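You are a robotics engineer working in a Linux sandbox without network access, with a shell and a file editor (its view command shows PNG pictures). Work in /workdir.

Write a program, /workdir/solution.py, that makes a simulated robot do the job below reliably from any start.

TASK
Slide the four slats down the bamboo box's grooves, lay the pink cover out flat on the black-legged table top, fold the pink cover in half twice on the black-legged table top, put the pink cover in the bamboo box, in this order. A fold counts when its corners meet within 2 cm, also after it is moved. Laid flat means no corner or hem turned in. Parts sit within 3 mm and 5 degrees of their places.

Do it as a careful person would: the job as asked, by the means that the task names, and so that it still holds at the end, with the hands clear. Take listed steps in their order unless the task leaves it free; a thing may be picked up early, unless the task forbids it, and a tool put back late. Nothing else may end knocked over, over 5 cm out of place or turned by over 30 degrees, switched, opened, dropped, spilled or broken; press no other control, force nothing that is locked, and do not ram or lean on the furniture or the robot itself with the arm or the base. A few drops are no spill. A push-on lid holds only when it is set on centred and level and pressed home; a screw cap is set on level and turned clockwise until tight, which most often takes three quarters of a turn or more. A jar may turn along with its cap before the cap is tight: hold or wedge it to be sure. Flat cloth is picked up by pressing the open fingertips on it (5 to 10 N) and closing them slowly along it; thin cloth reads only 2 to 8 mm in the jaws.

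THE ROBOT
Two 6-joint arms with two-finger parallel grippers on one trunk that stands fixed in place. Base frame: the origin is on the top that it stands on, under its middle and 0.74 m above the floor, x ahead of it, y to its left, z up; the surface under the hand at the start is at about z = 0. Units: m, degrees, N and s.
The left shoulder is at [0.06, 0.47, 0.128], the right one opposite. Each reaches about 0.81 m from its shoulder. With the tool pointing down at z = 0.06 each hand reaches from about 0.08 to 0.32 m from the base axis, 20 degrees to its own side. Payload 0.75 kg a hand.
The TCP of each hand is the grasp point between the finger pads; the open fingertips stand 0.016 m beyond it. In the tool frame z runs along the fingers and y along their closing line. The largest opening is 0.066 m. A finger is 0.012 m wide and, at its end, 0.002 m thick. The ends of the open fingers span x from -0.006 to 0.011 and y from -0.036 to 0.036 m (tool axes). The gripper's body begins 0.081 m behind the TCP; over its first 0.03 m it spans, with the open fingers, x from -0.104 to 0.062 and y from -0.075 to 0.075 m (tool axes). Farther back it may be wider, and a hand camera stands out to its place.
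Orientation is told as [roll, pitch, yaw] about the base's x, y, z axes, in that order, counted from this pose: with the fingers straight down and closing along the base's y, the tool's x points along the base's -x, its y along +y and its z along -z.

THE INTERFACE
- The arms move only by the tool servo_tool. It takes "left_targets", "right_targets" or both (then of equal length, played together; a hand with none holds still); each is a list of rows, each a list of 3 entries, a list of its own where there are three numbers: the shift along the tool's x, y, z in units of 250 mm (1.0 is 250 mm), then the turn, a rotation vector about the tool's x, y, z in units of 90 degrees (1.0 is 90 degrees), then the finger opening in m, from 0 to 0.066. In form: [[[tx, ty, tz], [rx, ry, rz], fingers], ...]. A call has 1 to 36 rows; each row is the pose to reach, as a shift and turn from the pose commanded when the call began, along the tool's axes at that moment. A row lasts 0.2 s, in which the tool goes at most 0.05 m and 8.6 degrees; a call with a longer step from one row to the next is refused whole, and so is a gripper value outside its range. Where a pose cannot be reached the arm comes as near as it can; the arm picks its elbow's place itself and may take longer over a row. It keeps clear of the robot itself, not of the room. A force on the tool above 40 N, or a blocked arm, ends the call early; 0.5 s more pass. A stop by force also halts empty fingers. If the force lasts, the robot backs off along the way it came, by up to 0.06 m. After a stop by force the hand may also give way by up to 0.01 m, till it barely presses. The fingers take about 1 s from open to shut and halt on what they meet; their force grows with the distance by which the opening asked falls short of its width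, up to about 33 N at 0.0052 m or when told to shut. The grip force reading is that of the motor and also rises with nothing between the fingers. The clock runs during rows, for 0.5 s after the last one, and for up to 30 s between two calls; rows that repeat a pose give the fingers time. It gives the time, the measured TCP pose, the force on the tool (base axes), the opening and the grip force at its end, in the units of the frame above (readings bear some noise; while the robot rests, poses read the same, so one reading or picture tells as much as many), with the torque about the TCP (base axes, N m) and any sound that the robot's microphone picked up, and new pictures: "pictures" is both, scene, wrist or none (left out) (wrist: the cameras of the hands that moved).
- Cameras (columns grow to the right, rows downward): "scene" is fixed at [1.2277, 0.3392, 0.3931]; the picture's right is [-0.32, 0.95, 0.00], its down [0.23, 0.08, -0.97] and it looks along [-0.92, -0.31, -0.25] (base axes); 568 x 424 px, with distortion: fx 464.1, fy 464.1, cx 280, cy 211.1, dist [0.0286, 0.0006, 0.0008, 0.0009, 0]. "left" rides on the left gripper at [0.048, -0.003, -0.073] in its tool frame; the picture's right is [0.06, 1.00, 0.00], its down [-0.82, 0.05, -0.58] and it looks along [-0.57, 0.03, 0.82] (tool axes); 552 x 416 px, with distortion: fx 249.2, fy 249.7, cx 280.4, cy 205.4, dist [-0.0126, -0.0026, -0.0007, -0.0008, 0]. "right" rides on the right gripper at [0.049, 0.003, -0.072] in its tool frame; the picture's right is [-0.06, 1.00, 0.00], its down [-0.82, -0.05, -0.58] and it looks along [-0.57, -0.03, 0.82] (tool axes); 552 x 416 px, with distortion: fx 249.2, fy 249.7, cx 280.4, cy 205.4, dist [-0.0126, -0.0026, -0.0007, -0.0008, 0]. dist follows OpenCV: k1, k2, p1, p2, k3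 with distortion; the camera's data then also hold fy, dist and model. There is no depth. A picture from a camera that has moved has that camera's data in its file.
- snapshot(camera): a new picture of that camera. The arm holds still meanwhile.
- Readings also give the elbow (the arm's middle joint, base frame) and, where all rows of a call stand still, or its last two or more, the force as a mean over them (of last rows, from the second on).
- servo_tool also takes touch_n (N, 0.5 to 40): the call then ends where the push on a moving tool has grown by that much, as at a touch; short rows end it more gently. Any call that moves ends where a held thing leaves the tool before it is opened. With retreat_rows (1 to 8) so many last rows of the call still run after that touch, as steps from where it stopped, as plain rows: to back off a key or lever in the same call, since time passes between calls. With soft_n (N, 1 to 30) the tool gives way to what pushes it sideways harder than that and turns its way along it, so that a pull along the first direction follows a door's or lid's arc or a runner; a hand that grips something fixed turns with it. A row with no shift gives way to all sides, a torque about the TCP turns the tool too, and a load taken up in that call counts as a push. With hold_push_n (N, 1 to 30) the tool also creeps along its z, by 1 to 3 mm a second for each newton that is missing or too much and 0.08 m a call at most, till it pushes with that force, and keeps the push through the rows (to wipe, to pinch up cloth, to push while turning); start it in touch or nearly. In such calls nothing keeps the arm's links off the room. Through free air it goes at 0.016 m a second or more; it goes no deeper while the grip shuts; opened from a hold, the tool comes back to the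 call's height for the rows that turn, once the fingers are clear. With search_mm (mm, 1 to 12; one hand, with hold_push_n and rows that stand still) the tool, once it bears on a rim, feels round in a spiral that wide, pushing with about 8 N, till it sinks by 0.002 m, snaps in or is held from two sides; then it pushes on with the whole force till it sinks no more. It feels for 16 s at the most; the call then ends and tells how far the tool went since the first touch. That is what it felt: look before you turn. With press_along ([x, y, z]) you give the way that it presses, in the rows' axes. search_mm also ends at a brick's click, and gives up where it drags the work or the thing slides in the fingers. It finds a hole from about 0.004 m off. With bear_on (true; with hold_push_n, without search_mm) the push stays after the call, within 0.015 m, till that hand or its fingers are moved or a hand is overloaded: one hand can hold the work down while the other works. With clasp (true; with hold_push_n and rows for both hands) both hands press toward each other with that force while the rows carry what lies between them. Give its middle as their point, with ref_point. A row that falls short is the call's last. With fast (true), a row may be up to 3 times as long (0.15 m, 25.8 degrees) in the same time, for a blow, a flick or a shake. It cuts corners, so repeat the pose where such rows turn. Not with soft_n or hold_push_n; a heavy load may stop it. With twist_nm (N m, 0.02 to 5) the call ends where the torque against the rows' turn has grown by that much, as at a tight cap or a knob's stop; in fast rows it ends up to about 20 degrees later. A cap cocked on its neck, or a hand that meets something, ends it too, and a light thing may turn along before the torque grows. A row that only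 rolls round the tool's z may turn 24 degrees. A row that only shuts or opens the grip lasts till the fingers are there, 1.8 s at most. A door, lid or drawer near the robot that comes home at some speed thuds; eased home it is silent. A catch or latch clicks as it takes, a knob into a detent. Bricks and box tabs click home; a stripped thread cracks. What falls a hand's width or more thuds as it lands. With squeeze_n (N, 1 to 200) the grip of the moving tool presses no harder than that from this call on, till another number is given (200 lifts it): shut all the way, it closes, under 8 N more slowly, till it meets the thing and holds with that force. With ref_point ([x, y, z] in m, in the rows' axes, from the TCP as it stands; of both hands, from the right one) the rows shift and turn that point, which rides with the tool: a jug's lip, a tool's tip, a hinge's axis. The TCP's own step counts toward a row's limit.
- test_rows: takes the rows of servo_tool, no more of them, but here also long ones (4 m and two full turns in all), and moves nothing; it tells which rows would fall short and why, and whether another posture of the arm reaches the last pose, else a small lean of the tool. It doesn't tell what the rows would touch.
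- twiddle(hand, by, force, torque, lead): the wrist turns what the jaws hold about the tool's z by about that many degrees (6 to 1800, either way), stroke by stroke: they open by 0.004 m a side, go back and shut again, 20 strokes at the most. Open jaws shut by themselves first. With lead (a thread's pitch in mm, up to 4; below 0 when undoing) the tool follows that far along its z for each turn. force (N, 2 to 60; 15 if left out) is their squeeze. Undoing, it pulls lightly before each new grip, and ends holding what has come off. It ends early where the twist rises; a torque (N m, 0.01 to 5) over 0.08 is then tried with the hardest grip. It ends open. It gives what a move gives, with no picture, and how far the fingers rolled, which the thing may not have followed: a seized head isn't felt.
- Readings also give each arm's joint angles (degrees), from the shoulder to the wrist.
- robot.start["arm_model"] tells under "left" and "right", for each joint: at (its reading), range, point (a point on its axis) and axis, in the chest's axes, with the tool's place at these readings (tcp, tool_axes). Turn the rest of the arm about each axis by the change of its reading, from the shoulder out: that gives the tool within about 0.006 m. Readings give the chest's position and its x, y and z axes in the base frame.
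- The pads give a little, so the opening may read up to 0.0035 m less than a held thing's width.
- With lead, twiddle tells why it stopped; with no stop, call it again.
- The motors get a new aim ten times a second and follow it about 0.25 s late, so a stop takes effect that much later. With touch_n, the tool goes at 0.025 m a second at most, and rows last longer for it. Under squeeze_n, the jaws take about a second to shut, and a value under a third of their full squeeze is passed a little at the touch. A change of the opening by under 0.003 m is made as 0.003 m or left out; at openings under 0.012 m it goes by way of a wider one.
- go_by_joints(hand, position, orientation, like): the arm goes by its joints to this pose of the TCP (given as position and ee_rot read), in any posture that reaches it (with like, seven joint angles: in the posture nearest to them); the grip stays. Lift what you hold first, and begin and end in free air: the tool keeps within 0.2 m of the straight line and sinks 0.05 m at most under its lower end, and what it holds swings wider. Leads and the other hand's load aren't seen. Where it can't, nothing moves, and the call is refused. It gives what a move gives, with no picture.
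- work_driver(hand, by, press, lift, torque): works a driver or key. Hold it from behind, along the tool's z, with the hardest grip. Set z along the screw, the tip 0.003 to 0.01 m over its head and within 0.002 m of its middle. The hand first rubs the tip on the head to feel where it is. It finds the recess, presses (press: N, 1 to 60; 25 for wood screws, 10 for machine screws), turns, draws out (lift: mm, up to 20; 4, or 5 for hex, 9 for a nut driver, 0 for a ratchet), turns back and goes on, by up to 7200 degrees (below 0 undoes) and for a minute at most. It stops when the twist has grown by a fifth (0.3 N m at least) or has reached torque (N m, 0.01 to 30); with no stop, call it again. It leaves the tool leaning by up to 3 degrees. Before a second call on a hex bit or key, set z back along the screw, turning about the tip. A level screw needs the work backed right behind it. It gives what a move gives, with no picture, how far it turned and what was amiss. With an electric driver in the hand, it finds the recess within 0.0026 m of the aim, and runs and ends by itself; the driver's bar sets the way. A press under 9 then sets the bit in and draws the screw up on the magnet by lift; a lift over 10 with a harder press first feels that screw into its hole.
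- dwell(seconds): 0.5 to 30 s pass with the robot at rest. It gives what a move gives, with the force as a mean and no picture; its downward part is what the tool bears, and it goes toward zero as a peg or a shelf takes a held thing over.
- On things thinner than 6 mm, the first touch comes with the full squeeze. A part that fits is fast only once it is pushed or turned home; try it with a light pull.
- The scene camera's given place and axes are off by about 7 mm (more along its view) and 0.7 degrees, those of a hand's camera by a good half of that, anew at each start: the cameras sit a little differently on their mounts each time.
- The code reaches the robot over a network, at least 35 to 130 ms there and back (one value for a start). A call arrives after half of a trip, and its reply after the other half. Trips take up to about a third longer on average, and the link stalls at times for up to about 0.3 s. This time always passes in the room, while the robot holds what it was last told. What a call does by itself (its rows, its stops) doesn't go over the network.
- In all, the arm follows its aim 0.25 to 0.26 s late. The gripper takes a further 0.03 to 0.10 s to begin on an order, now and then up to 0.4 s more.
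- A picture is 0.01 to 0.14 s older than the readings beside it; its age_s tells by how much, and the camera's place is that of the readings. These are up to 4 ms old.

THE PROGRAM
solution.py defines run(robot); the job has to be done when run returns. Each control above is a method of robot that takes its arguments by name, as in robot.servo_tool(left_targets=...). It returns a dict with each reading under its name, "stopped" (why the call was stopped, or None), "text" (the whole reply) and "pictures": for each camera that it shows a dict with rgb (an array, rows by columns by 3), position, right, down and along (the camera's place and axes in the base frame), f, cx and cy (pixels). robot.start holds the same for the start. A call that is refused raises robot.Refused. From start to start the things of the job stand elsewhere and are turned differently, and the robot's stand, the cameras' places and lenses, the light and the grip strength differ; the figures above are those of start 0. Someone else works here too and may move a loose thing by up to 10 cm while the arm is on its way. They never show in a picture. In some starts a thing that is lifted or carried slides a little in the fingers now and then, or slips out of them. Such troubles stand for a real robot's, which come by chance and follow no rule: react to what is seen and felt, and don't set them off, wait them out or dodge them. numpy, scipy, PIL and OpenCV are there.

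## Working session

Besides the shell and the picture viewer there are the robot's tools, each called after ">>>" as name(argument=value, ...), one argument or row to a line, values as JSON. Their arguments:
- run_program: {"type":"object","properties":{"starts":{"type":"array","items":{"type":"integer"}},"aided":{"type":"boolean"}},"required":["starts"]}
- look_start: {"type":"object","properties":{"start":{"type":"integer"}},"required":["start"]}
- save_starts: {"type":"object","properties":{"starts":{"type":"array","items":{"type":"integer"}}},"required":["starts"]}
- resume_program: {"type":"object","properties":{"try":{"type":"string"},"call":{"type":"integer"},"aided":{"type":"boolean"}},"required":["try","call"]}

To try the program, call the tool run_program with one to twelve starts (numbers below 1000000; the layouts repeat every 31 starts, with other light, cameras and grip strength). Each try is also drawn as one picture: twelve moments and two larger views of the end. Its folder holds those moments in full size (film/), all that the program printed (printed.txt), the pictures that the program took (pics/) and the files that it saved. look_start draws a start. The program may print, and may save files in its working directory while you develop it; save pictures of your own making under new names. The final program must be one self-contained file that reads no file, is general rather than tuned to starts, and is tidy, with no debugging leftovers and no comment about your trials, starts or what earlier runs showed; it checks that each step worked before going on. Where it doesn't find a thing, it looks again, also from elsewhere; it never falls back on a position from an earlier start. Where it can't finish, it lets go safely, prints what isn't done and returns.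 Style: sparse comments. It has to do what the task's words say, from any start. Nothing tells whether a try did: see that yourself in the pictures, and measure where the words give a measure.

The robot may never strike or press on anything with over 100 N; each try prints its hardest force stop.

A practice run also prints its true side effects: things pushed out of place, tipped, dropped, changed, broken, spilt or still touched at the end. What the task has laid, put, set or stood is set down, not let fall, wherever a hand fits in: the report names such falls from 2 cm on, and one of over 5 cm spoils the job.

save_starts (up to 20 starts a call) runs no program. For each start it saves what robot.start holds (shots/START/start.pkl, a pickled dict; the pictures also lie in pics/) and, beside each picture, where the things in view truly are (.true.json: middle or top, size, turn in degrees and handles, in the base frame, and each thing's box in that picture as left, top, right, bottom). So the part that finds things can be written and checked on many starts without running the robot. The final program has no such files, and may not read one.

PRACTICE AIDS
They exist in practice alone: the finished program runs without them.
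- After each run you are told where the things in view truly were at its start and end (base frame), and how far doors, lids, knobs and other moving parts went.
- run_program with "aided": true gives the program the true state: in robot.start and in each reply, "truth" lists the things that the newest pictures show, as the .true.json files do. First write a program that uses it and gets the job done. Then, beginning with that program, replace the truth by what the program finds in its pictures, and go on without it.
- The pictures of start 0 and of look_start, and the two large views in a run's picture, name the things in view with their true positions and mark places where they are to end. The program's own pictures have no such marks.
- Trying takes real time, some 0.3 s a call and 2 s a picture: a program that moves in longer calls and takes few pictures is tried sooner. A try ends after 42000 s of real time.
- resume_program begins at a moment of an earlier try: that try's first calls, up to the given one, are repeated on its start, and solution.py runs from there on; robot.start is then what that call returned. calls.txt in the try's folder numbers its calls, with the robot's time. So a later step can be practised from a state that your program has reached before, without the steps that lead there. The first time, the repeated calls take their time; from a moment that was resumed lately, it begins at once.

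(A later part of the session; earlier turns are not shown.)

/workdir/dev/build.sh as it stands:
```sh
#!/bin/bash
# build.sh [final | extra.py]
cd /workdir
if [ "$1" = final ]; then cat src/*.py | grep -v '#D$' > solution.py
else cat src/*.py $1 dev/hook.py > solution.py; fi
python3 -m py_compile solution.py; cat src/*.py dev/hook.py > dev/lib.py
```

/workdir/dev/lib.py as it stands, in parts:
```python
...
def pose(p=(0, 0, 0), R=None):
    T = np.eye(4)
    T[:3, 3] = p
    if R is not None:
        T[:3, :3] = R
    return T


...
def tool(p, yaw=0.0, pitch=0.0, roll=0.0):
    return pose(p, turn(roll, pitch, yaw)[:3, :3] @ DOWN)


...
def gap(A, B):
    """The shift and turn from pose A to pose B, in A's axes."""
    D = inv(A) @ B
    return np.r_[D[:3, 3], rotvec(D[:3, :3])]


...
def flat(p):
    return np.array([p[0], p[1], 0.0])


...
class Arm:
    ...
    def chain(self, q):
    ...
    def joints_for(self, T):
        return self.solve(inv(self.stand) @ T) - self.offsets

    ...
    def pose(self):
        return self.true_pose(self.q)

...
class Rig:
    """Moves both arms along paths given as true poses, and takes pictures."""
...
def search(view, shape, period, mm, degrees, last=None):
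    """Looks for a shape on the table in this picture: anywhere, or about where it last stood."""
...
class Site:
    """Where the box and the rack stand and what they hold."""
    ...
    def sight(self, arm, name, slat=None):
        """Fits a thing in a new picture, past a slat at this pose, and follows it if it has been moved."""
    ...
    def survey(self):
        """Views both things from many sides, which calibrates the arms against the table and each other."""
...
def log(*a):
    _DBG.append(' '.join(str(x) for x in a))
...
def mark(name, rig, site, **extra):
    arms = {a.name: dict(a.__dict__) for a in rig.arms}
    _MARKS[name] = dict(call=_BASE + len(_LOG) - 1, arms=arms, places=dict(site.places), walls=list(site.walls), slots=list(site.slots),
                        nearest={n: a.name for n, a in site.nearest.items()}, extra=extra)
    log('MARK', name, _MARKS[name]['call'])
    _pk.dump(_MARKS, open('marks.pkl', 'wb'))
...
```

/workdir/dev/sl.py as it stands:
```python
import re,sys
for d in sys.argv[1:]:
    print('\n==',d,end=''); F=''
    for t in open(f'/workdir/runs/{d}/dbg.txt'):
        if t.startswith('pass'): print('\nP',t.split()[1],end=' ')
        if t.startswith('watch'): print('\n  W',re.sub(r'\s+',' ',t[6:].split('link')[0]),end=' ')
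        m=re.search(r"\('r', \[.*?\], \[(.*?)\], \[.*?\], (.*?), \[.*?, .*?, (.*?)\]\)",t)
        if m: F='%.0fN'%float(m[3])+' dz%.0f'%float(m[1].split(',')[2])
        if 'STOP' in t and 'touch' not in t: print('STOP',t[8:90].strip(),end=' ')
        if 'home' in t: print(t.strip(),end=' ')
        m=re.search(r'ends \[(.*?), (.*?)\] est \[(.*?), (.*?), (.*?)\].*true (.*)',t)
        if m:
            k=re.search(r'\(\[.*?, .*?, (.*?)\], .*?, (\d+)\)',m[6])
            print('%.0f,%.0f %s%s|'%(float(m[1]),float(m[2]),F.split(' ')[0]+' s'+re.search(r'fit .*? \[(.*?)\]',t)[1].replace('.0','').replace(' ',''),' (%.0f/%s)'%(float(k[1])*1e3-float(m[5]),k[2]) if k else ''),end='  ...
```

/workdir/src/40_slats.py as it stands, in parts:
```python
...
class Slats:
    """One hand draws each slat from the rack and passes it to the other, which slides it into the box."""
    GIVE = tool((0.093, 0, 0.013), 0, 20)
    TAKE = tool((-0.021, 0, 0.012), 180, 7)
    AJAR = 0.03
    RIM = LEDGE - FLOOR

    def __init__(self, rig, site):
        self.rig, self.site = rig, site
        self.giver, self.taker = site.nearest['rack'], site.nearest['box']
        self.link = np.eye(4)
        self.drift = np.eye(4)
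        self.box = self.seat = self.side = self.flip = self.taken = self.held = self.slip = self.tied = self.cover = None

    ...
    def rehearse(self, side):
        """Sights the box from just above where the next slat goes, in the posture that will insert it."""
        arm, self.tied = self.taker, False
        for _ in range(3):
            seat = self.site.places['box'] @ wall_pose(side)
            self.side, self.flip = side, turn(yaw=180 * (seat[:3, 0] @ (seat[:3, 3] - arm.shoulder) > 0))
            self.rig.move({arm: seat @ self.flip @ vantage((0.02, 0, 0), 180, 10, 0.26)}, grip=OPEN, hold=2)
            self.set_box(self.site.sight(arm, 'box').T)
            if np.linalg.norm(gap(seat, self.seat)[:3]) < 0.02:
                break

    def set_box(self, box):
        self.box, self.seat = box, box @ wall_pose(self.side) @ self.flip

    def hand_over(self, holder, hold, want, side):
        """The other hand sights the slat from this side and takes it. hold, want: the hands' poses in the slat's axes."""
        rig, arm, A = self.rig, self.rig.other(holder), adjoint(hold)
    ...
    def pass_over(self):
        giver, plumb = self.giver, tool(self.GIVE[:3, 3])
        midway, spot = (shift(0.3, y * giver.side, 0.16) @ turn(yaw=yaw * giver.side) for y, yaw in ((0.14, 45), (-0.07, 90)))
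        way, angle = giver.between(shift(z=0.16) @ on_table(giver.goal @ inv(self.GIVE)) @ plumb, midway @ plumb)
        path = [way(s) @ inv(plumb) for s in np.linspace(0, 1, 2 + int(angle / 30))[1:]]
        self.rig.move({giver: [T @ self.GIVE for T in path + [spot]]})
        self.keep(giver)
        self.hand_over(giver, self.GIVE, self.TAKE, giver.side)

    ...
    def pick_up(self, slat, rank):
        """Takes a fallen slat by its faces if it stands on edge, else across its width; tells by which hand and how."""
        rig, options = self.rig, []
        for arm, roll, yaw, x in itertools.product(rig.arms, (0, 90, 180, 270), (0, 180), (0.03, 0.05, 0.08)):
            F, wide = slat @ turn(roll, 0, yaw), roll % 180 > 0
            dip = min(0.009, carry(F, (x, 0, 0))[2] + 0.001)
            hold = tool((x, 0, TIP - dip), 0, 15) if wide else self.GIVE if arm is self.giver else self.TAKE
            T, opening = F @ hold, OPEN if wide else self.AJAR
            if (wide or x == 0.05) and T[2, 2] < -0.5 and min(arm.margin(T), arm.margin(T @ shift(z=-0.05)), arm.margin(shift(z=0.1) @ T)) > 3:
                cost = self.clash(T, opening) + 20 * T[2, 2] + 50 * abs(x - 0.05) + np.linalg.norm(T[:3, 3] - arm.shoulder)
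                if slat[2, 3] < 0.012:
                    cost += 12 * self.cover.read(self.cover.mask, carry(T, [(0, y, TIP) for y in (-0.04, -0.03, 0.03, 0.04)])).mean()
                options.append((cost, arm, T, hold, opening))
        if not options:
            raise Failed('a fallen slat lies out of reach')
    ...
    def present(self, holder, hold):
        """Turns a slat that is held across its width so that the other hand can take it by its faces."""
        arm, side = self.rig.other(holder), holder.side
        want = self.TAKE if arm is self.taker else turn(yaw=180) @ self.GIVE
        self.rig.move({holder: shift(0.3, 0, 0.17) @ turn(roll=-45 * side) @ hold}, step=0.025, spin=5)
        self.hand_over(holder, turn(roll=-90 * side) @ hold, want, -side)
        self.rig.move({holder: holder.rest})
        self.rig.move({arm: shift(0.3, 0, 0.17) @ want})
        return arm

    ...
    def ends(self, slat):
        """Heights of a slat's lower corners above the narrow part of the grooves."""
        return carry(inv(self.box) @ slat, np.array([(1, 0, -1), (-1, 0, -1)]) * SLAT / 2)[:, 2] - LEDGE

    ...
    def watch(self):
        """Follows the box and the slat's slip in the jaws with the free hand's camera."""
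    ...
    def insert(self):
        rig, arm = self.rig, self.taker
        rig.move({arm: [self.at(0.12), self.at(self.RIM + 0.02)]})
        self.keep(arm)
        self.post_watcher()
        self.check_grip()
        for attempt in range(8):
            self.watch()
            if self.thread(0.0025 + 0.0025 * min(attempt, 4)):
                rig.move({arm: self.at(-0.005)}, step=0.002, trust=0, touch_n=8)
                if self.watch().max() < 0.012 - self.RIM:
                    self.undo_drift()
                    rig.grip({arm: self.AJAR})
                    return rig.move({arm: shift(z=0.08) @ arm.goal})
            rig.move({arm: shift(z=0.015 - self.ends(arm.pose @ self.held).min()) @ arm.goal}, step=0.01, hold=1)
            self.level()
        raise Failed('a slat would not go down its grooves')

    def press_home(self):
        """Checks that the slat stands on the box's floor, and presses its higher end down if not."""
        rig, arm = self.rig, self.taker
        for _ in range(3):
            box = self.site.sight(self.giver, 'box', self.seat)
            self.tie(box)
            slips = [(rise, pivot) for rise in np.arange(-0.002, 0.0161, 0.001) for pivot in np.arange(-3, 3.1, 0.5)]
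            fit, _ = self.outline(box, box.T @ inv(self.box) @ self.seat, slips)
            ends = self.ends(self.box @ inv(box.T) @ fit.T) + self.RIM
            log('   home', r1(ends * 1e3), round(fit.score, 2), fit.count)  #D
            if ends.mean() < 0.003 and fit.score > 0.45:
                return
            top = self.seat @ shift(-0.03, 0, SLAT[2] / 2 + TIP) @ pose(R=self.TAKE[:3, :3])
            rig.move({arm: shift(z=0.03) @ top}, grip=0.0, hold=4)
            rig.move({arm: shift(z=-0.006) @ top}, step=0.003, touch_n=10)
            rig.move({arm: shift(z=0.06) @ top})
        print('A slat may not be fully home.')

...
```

```bash
cd /workdir && python3 - <<'E'
import sys; sys.path.insert(0,'dev'); from ed import sub
sub('40_slats.py',
("""    TAKE = tool((-0.021, 0, 0.012), 180, 7)
""",""),
("self.box = self.seat = self.side = self.flip = self.taken","self.box = self.seat = self.side = self.flip = self.take = self.taken"),
('''        """Sights the box from just above where the next slat goes, in the posture that will insert it."""''',
 '''        """Sights the box in the posture that will insert the next slat, and picks a hold that keeps off the shoulder."""'''),
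("""            if np.linalg.norm(gap(seat, self.seat)[:3]) < 0.02:
                break
""","""            if np.linalg.norm(gap(seat, self.seat)[:3]) < 0.02:
                break
        for x in np.arange(-0.021, -0.09, -0.005):
            self.take = tool((x, 0, 0.012), 180, 7)
            if np.linalg.norm(flat(arm.chain(arm.joints_for(self.seat @ self.take))[0][:3, 3] - arm.shoulder)) > 0.162:
                break
        log('TAKE', round(x, 3))  #D
"""),
("self.hand_over(giver, self.GIVE, self.TAKE, giver.side)","self.hand_over(giver, self.GIVE, self.take, giver.side)"),
("self.GIVE if arm is self.giver else self.TAKE","self.GIVE if arm is self.giver else self.take"),
("want = self.TAKE if arm","want = self.take if arm"),
("pose(R=self.TAKE[:3, :3])","pose(R=self.take[:3, :3])"),
("""                if self.watch().max() < 0.012 - self.RIM:
""","""                if self.watch().max() < (0.03 if rig.stopped == 'out of reach' else 0.012) - self.RIM:
"""))
E
grep -n "TAKE" src/*.py; python3 dev/sl.py 058_start48 058_start5{0,2,3,6,9} | cut -c1-900; ls exp
```

```text
src/40_slats.py:65:        log('TAKE', round(x, 3))  #D

== 058_start48
P 0.88 16,10 1N s-2,-0.5 (0/2)| 6,16 1N s-2,-0.5 (0/2)| -4,4 1N s-2,-1 (1/2)| -7,-2 0N s-3,0 (1/1)| -10,-1 2N s-2,2 (0/2)| -8,-6 1N s-3,2.5 (1/1)| -24,-24 1N s-3,2.5 (0/0)| STOP "stopped in row 17 (right hand): the force on the tool changed by as much as was a -54,-53 2N s-4,3 (3/0)| home [-2.1, -2.0] 0.88 75 
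P 0.94 16,13 0N s2,-0.5 (-2/1)| 6,17 -0N s2,-0.5 (-2/3)| -2,9 1N s1,-0.5 (-0/2)| -2,4 0N s1,-1.5 (-1/2)| -6,5 0N s1,-1.5 (-0/3)| -5,-0 0N s1,-0.5 (-2/1)| -10,-2 -1N s1,1.5 (-0/0)| -5,-11 -1N s-0,0 (-0/1)| -9,-6 -0N s1,0.5 (-1/0)| -21,-27 0N s1,-0.5 (-2/1)| STOP "stopped in row 17 (right hand): the force on the tool changed by as much as was a -50,-48 1N s1,0 (-2/0)| home [2.0, 2.0] 0.84 152 
P 0.93 14,19 1N s-2,1.5 (2/1)| 10,15 -0N s-1,0.5 (-1/1)| 1,1 -0N s-0,-2.5 (-1/0)| -8,4 1N s-2,-2.5 (1/2)| -6,-2 -0N s-1,-1.5 (0/1)| -6,-5 0N s-0,-2 (-2/0)| -11,-12 1N s-1,-2 (-0/0)| -31,-21 1N s-2,0.5 (1/0)| STOP "stopped in row 17 (right hand): the force on the tool changed by as much as was a -47,-47 1N s1,0.5 (-4/0)| home [3.5, 2.8] 0.72 152 STOP "stopped in row 12 (right hand): the force on the tool changed by as much as was a home [2.5, 3.8] 0.78 152 STOP "stopped in row 12 (right hand): the force on the tool changed by as much as was a home [3.4, 2.9] 0.79 151 STOP "stopped in row 12 (right hand): the force on the tool changed by as much as was a 
P 0.9 9,20 0N s1,3.5 (-3/3)| 5,16 0N s1,3.5 (-3/3)| 6,3 7N s-0,0.5 (-2/0)| 6,-1 1N s-0,-3.5 (-2/1)| 2,2 -0N s-0,-6 (-2/0)| -2,7 -1N s-0,-6.5 (-3/2)| 20,17 -0N s-0,-1 (-2/1)| 5,17 -1N s-0,-0.5 (-2/3)| 1,4 0N s-0,-2 (-2/1)| -5,5 -1N s-0,-2.5 (-2/3)| -6,-3 0N s-0,-2 (-3/1)| -9,-10 0N s-0,-2 (-2/0)| -23,-23 3N s-0,-2 (-1/1)| STOP "stopped in row 17 (right hand): the force on the tool changed by as much as was a -51,-51 2N s-1,-2 (0/0)| home [0.4, 0.3] 0.85 150 
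== 058_start50
P 0.87 15,14 1N s-2,0 (0/1)| 6,17 -0N s-2,0 (1/2)| -5,6 1N s-2,0 (0/2)| -6,-2 0N s-2,1 (1/0)| -6,-9 -0N s-3,0.5 (2/1)| -23,-24 1N s-2,0.5 (0/0)| STOP "stopped in row 17 (right hand): the force on the tool changed by as much as was a -52,-52 -0N s-3,0.5 (1/0)| home [-1.1, -1.1] 0.84 75 
P 0.88 16,17 2N s-0,0.5 (-0/0)| 6,16 0N s-0,0.5 (-0/2)| -8,4 1N s-1,0.5 (1/2)| -5,-2 0N s-0,1 (-0/0)| -7,-7 -1N s-0,1 (-0/0)| -25,-25 0N s-1,1 (1/0)| STOP "stopped in row 17 (right hand): the force on the tool changed by as much as was a -50,-49 5N s1,1.5 (-2/0)| home [0.4, 2.0] 0.88 147 
P 0.9 19,16 1N s1,-0.5 (-1/1)| 7,17 0N s1,-0.5 (-1/2)| -4,9 -0N s-0,-0.5 (0/2)| -4,1 3N s-0,0.5 (0/0)| -4,1 5N s-0,1.5 (1/0)| -5,-4 0N s1,1.5 (0/2)| -0,-16 -1N s1,-2 (-1/4)| 21,19 -0N s1,-0.5 (-1/0)| 3,16 0N s-0,0.5 (-1/3)| -4,7 0N s-0,0.5 (0/1)| -4,-3 2N s1,0.5 (-0/2)| 0,-14 1N s1,-3 (-1/3)| -4,-7 -0N s-0,-3.5 (-0/1)| -9,-8 0N s1,-3.5 (-0/0)| -23,-25 2N s-0,-4 (-0/0)| STOP "stopped in row 17 (right hand): the force on the tool changed by as much as was a -50,-49 -0N s-0,-3.5 (-1/0)| home [-1.6, 1.0] 0.74 112 
P 0.91 19,18 1N s1,0 (-2/0)| 6,17 -1N s2,0.5 (-2/3)| 1,4 0N s1,-2 (-1/1)| 1,3 1N s1,-4.5 (-1/1)| 1,4 0N s1,-6.5 (-1/1)| -5,5 1N s1,-7 (-1/2)| -9,-1 1N s1,-4.5 (-2/2)| -7,-5 0N s1,-4 (-1/1)| -11,-10 0N s1,-4 (-1/0)| -24,-23 2N s1,-4 (-0/0)| STOP "stopped in row 17 (right hand): the force on the tool changed by as much as was a -51,-51 5N s1,-4 (-0/0)| home [-0.4, -0.3] 0.99 152 
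== 058_start52
P 0.8 15,15 2N s-0,0.5 (1/0)| 6,16 -0N s-0,0.5 (1/2)| -2,4 1N s-0,-1 (1/1)| -6,8 -1N s-0,-0.5 (1/3)| -4,-4 -1N s-0,-0.5 (1/0)| -10,-9 0N s-0,-0.5 (1/0)| -23,-25 1N s-1,-1 (2/1)| STOP "stopped in row 17 (right hand): the force on the tool changed by as much as was a -54,-53 4N s-1,-1 (2/0)| home [-2.2, -1.7] 0.96 75 
P 0.75 19,20 1N s2,0 (-0/0)| 6,16 0N s2,0 (-0/2)| -1,8 -1N s2,-0.5 (-1/2)| -2,8 0N s2,-1 (-1/2)| -4,6 -0N s2,-1.5 (0/2)| -7,-1 -0N s2,0 (-1/0)| -5,-10 0N s1,-1 (1/2)| -9,-10 0N s1,-1 (0/1)| -24,-21 2N s2,0 (-0/1)| STOP "stopped in row 17 (right hand): the force on the tool changed by as much as was a -50,-50 -0N s2,0 (-1/0)| home [1.1, 1.0] 0.64 146 
P 0.9 14,13 2N s-0,0.5 (0/1)| 5,16 0N s-0,0.5 (0/2)| -4,3 0N s-1,-0.5 (2/1)| -4,-2 1N s-1,0 (1/1)| -5,-9 1N s-1,-1 (2/2)| -4,-14 -1N s-1,-3 (1/3)| -8,-9 0N s-0,-3.5 (0/1)| -26,-24 1N s-1,-3 (1/0)| STOP "right hand out of reach, approached as far as the arm can: row 13 (row 13: the ar -41,-44 1N s-0,-3.5 (-1/1)| home [-3.5, 2.9] 0.85 110 
P 0.85 19,20 1N s2,0.5 (-1/0)| 6,15 -1N s1,0 (-2/2)| 1,4 0N s2,-2 (-2/1)| -4,5 -1N s2,-2.5 (-2/2)| -5,-5 1N s1,-2.5 (-2/1)| -11,-10 0N s2,-2 (-1/0)| -24,-23 2N s1,-2 (-1/0)| STOP "stopped in row 16 (right hand): the force on the tool changed by as much as was a -51,-52 1N s1,-2 (0/0)| home [0.2, 0.5] 0.67 150 
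== 058_start53
P 0.84 16,16 1N s-1,0.5 (1/0)| 6,15 0N s-1,0 (1/2)| -3,1 1N s-1,-1.5 (1/1)| -4,-3 1N s-1,-1.5 (1/0)| -9,-9 -0N s-1,-1.5 (0/0)| -23,-24 1N s-2,-1.5 (0/0)| STOP "stopped in row 17 (right hand): the force on the tool changed by as much as was a -53,-52 3N s-2,-1 (2/0)| home [-2.1, -1.6] 0.95 75 
P 0.85 16,15 1N s-1,0 (1/1)| 8,16 0N s-0,-0.5 (-0/2)| -3,2 0N s-1,-2 (0/1)| -16,2 -0N s-0,2.5 (1/4)| -11,-2 0N s-0,5 (-0/2)| -6,-8 1N s1,4.5 (-1/0)| -16,-12 0N s-1,5.5 (2/1)| -19,-24 2N s-0,4.5 (-0/1)| STOP "stopped in row 18 (right hand): the force on the tool changed by as much as was a -48,-50 7N s1,4.5 (-2/0)| home [3.0, 1.2] 0.85 150 
P 0.92 16,14 2N s-0,0 (-0/1)| 6,17 0N s-0,0 (-0/2)| -4,6 -0N s-0,0 (0/2)| -5,-5 0N s1,0 (0/1)| -12,-8 0N s1,1 (-0/1)| -23,-24 1N s-0,1 (1/2)| STOP "stopped in row 17 (right hand): the force on the tool changed by as much as was a -51,-47 0N s2,2 (-2/0)| home [-2.9, 1.8] 0.71 111 
P 0.84 20,16 2N s1,-0.5 (-1/1)| 6,17 -1N s1,-0.5 (-2/3)| -4,3 0N s2,-1 (-1/2)| -6,-4 0N s1,-1 (-1/0)| -9,-8 -0N s1,-1 (-2/0)| -24,-23 2N s1,-0.5 (-1/0)| STOP "stopped in row 17 (right hand): the force on the tool changed by as much as was a -51,-51 0N s1,-0.5 (0/0)| home [-0.3, -0.1] 0.97 152 
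== 058_start56
P 0.91 16,15 1N s-0,0.5 (1/1)| 6,16 -1N s-0,0.5 (1/2)| -3,0 1N s-1,-1 (1/1)| -6,-5 1N s-1,-1 (1/0)| -10,-11 -1N s-1,-1 (1/0)| -23,-24 1N s-1,-1 (1/0)| STOP "stopped in row 17 (right hand): the force on the tool changed by as much as was a -53,-51 1N s-1,-0.5 (1/0)| home [0.3, -0.0] 0.94 150 
P 0.9 19,20 1N s4,0 (-2/1)| 3,17 1N s3,1 (-1/3)| -3,2 2N s3,0 (-0/0)| -3,-8 1N s4,-1.5 (-2/3)| -4,-18 1N s1,-5 (1/4)| -2,-13 -1N s2,-7.5 (-0/3)| -2,-12 -1N s1,-10 (0/3)| 27,17 -0N s4,-2.5 (-2/2)| 3,15 -0N s2,-1.5 (0/3)| -2,9 -1N s3,-1.5 (-1/2)| -3,4 1N s3,-2.5 (-0/1)| -2,-6 1N s2,-3.5 (-1/2)| -6,-10 0N s2,-4.5 (0/2)| -24,-22 -1N s3,-4 (-1/0)| STOP "stopped in row 17 (right hand): the force on the tool changed by as much as was a -48,-48 1N s5,-4 (-3/0)| home [-1.2, 1.2] 0.56 111 
P 0.88 18,17 2N s1,0 (-1/1)| 3,15 0N s-0,0 (1/3)| -4,4 0N s-0,0 (0/1)| -9,-4 0N s-0,1.5 (2/0)| -9,-8 -1N s-0,1.5 (2/1)| -24,-26 0N s-1,1.5 (2/1)| STOP "right hand out of reach, approached as far as the arm can: row 11 (row 11: the ar -40,-40 2N s-1,2 (1/1)| home [2.1, 1.7] 0.89 152 
P 0.89 21,20 1N s3,0 (-1/0)| 5,17 -0N s3,0 (-2/3)| -2,7 -0N s3,0 (-1/2)| -5,6 -0N s3,0 (-2/3)| -8,-2 -0N s3,1.5 (-1/2)| -6,-6 0N s3,1.5 (-1/0)| -23,-24 1N s3,1.5 (-0/0)| STOP "stopped in row 17 (right hand): the force on the tool changed by as much as was a -51,-51 5N s2,1.5 (0/0)| home [-0.4, -0.4] 0.99 152 
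== 058_start59
P 0.9 12,17 2N s-4,2 (1/1)| 6,16 -1N s-3,2 (1/2)| -4,2 1N s-4,0.5 (1/2)| -7,-2 -0N s-4,1.5 (1/1)| -6,-7 0N s-4,1.5 (1/0)| -24,-24 1N s-4,1.5 (1/0)| STOP "stopped in row 17 (right hand): the force on the tool changed by as much as was a -54,-54 2N s-5,1.5 (3/0)| home [-2.4, -2.1] 1.0 75 
P 0.77 13,11 1N s-0,0 (0/1)| 9,16 0N s1,-1 (-2/2)| -3,4 -0N s-0,-2 (0/1)| -8,-3 -0N s-0,-1 (1/0)| -9,-9 -1N s-0,-1 (0/1)| -25,-24 2N s-1,-0.5 (1/1)| STOP "right hand out of reach, approached as far as the arm can: row 13 (row 13: the ar -39,-44 2N s-0,-1.5 (-1/1)| home [-1.0, 3.2] 0.66 131 
P 0.92 16,15 1N s1,0.5 (-1/1)| 7,18 -0N s1,0.5 (-1/2)| 0,5 1N s1,-1 (0/1)| -3,5 -0N s1,-2 (-0/1)| -10,0 0N s1,0.5 (-0/1)| -4,-3 0N s1,0.5 (-1/1)| -9,-10 0N s-0,0.5 (1/1)| -23,-23 0N s-0,0.5 (1/1)| STOP "stopped in row 17 (right hand): the force on the tool changed by as much as was a -48,-45 1N s5,1.5 (-5/0)| home [0.1, 2.0] 0.61 147 
P 0.93 20,17 1N s2,-0.5 (-2/1)| 5,17 -1N s2,-0.5 (-2/3)| -4,3 1N s2,-1 (-2/2)| -7,-2 -0N s2,0 (-2/2)| -8,-6 0N s2,0.5 (-1/1)| -10,-10 0N s2,0.5 (-2/0)| -23,-24 2N s1,0 (-1/0)| STOP "stopped in row 16 (right hand): the force on the tool changed by as much as was a -51,-52 3N s1,0 (0/0)| home [0.3, 0.5] 0.81 150 
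c0.py
c1.py
c2.py
c3.py
c4.py
c5.py
c6.py
c7.py
c8.py
c9.py
d0.py
d1.py
d2.py
e0.py
e1.py
f0.py
f1.py
f2.py
full.py
g1.py
g2.py
g3.py
g4.py
h0.py
h1.py
i1.py
i2.py
i3.py
loop.py
loop2.py
none.py
self.py
tstow.py
```

```bash
cd /workdir && python3 - <<'E'
import sys; sys.path.insert(0,'dev'); from ed import sub
sub('40_slats.py',
("""        for _ in range(3):
            box = self.site.sight(self.giver, 'box', self.seat)""","""        for presses in range(3):
            box = self.site.sight(self.giver, 'box', self.seat)"""),
("if ends.mean() < 0.003 and fit.score > 0.45:","if ends.mean() < 0.003 + 0.001 * presses and fit.score > 0.45:"))
E
cat > exp/slats.py <<'E'
def run(robot):
    rig = Rig(robot); site = Site(rig); site.survey()
    Slats(rig, site).run(); mark('slats', rig, site)
E
cat > dev/ss.py <<'E'
"""ss.py RUNS: per slat: hold, number of looks, levelings, stops, slips; box drift"""
import sys,glob,re,ast,numpy as np
for d in sorted([x for p in sys.argv[1].split(',') for x in glob.glob(f'/workdir/runs/{p}*')],key=lambda d:(d.split('/')[-1][:3],int(d.split('start')[1]))):
    out=[]; n=0; s=''; B=[]; prev=0
    for l in open(d+'/dbg.txt'):
        if l.startswith('ROOM'): break
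        if l.startswith('TAKE'): s+='%d'%(-float(l.split()[1])*1e3)
        if l.startswith('SLIPPED'): s+='S'
        if l.startswith('Traceback'): s+='FAIL'
        if l.startswith('  STOP') and 'as much as was asked' not in l: s+='b' if 'body' in l else '!'
        m=re.search(r'ends \[(.*?), (.*?)\].* (\[\[.*\]\])$',l)
        if m:
            n+=1; B.append(ast.literal_eval(m[3])[0]); lo=min(float(m[1]),float(m[2]))
            if prev<1 and lo>9 and n>2: s+='^'
            prev=lo
        if l.startswith('   home'):
            if n or s: out.append(f'{s}:{n}')
            else: out[-1]+='h'
            n=0; s=''
    B=np.array(B+[[0,0]]*(not B)); print(d.split('/')[-1],*out,s,'drift',int(np.linalg.norm(B-B[0],axis=1).max()*1e3),int(np.linalg.norm(B[-1]-B[0])*1e3))
E
python3 dev/ss.py 055,058; dev/build.sh exp/slats.py
```

```text
055_start12 :9 ^:16 :7 :7  drift 8 3
055_start13 :8 :7 :9 :9  drift 5 4
055_start14 :9 :8 :9 :10  drift 10 4
055_start15 :10 :9 :8 :8  drift 6 5
055_start16 :7 :8 b:9 :8  drift 4 4
055_start17 :7 :10 :9 :8  drift 7 7
055_start18 :7 :8 b:7 :8  drift 4 3
055_start19 :8 b:7 :8 :8  drift 3 3
055_start20 :8 :7 :8 :9  drift 5 3
055_start21 :8 :10 ^:15 :9  drift 13 12
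058_start48 :8 :11 :9hh ^:14  drift 9 6
058_start49 :8 ^:17 ^:15 :10  drift 12 2
058_start50 :7 :7 ^:16 :11  drift 5 3
058_start51 ^:16 :9 b^b^bbb^bbbb^bbbb^bbbbbb^bbbbb^bbbbbbbbbbFAIL!! drift 44 44
058_start52 :8 :10 b:9 :8  drift 3 3
058_start53 :7 :9 :7 :7  drift 7 6
058_start54 :7 :8 :9 :10  drift 5 3
058_start55 :7 b^b^b^bbbbb^bbbb^bbbbbb^bbbbb^bbbbFAIL!! drift 63 61
058_start56 :7 ^:15 b:7 :8  drift 7 7
058_start57 :8 ^:16 :8 :9  drift 3 3
058_start58 :9 :9 :7 :10  drift 8 8
058_start59 :7 b:7 :9 :8  drift 6 6
```

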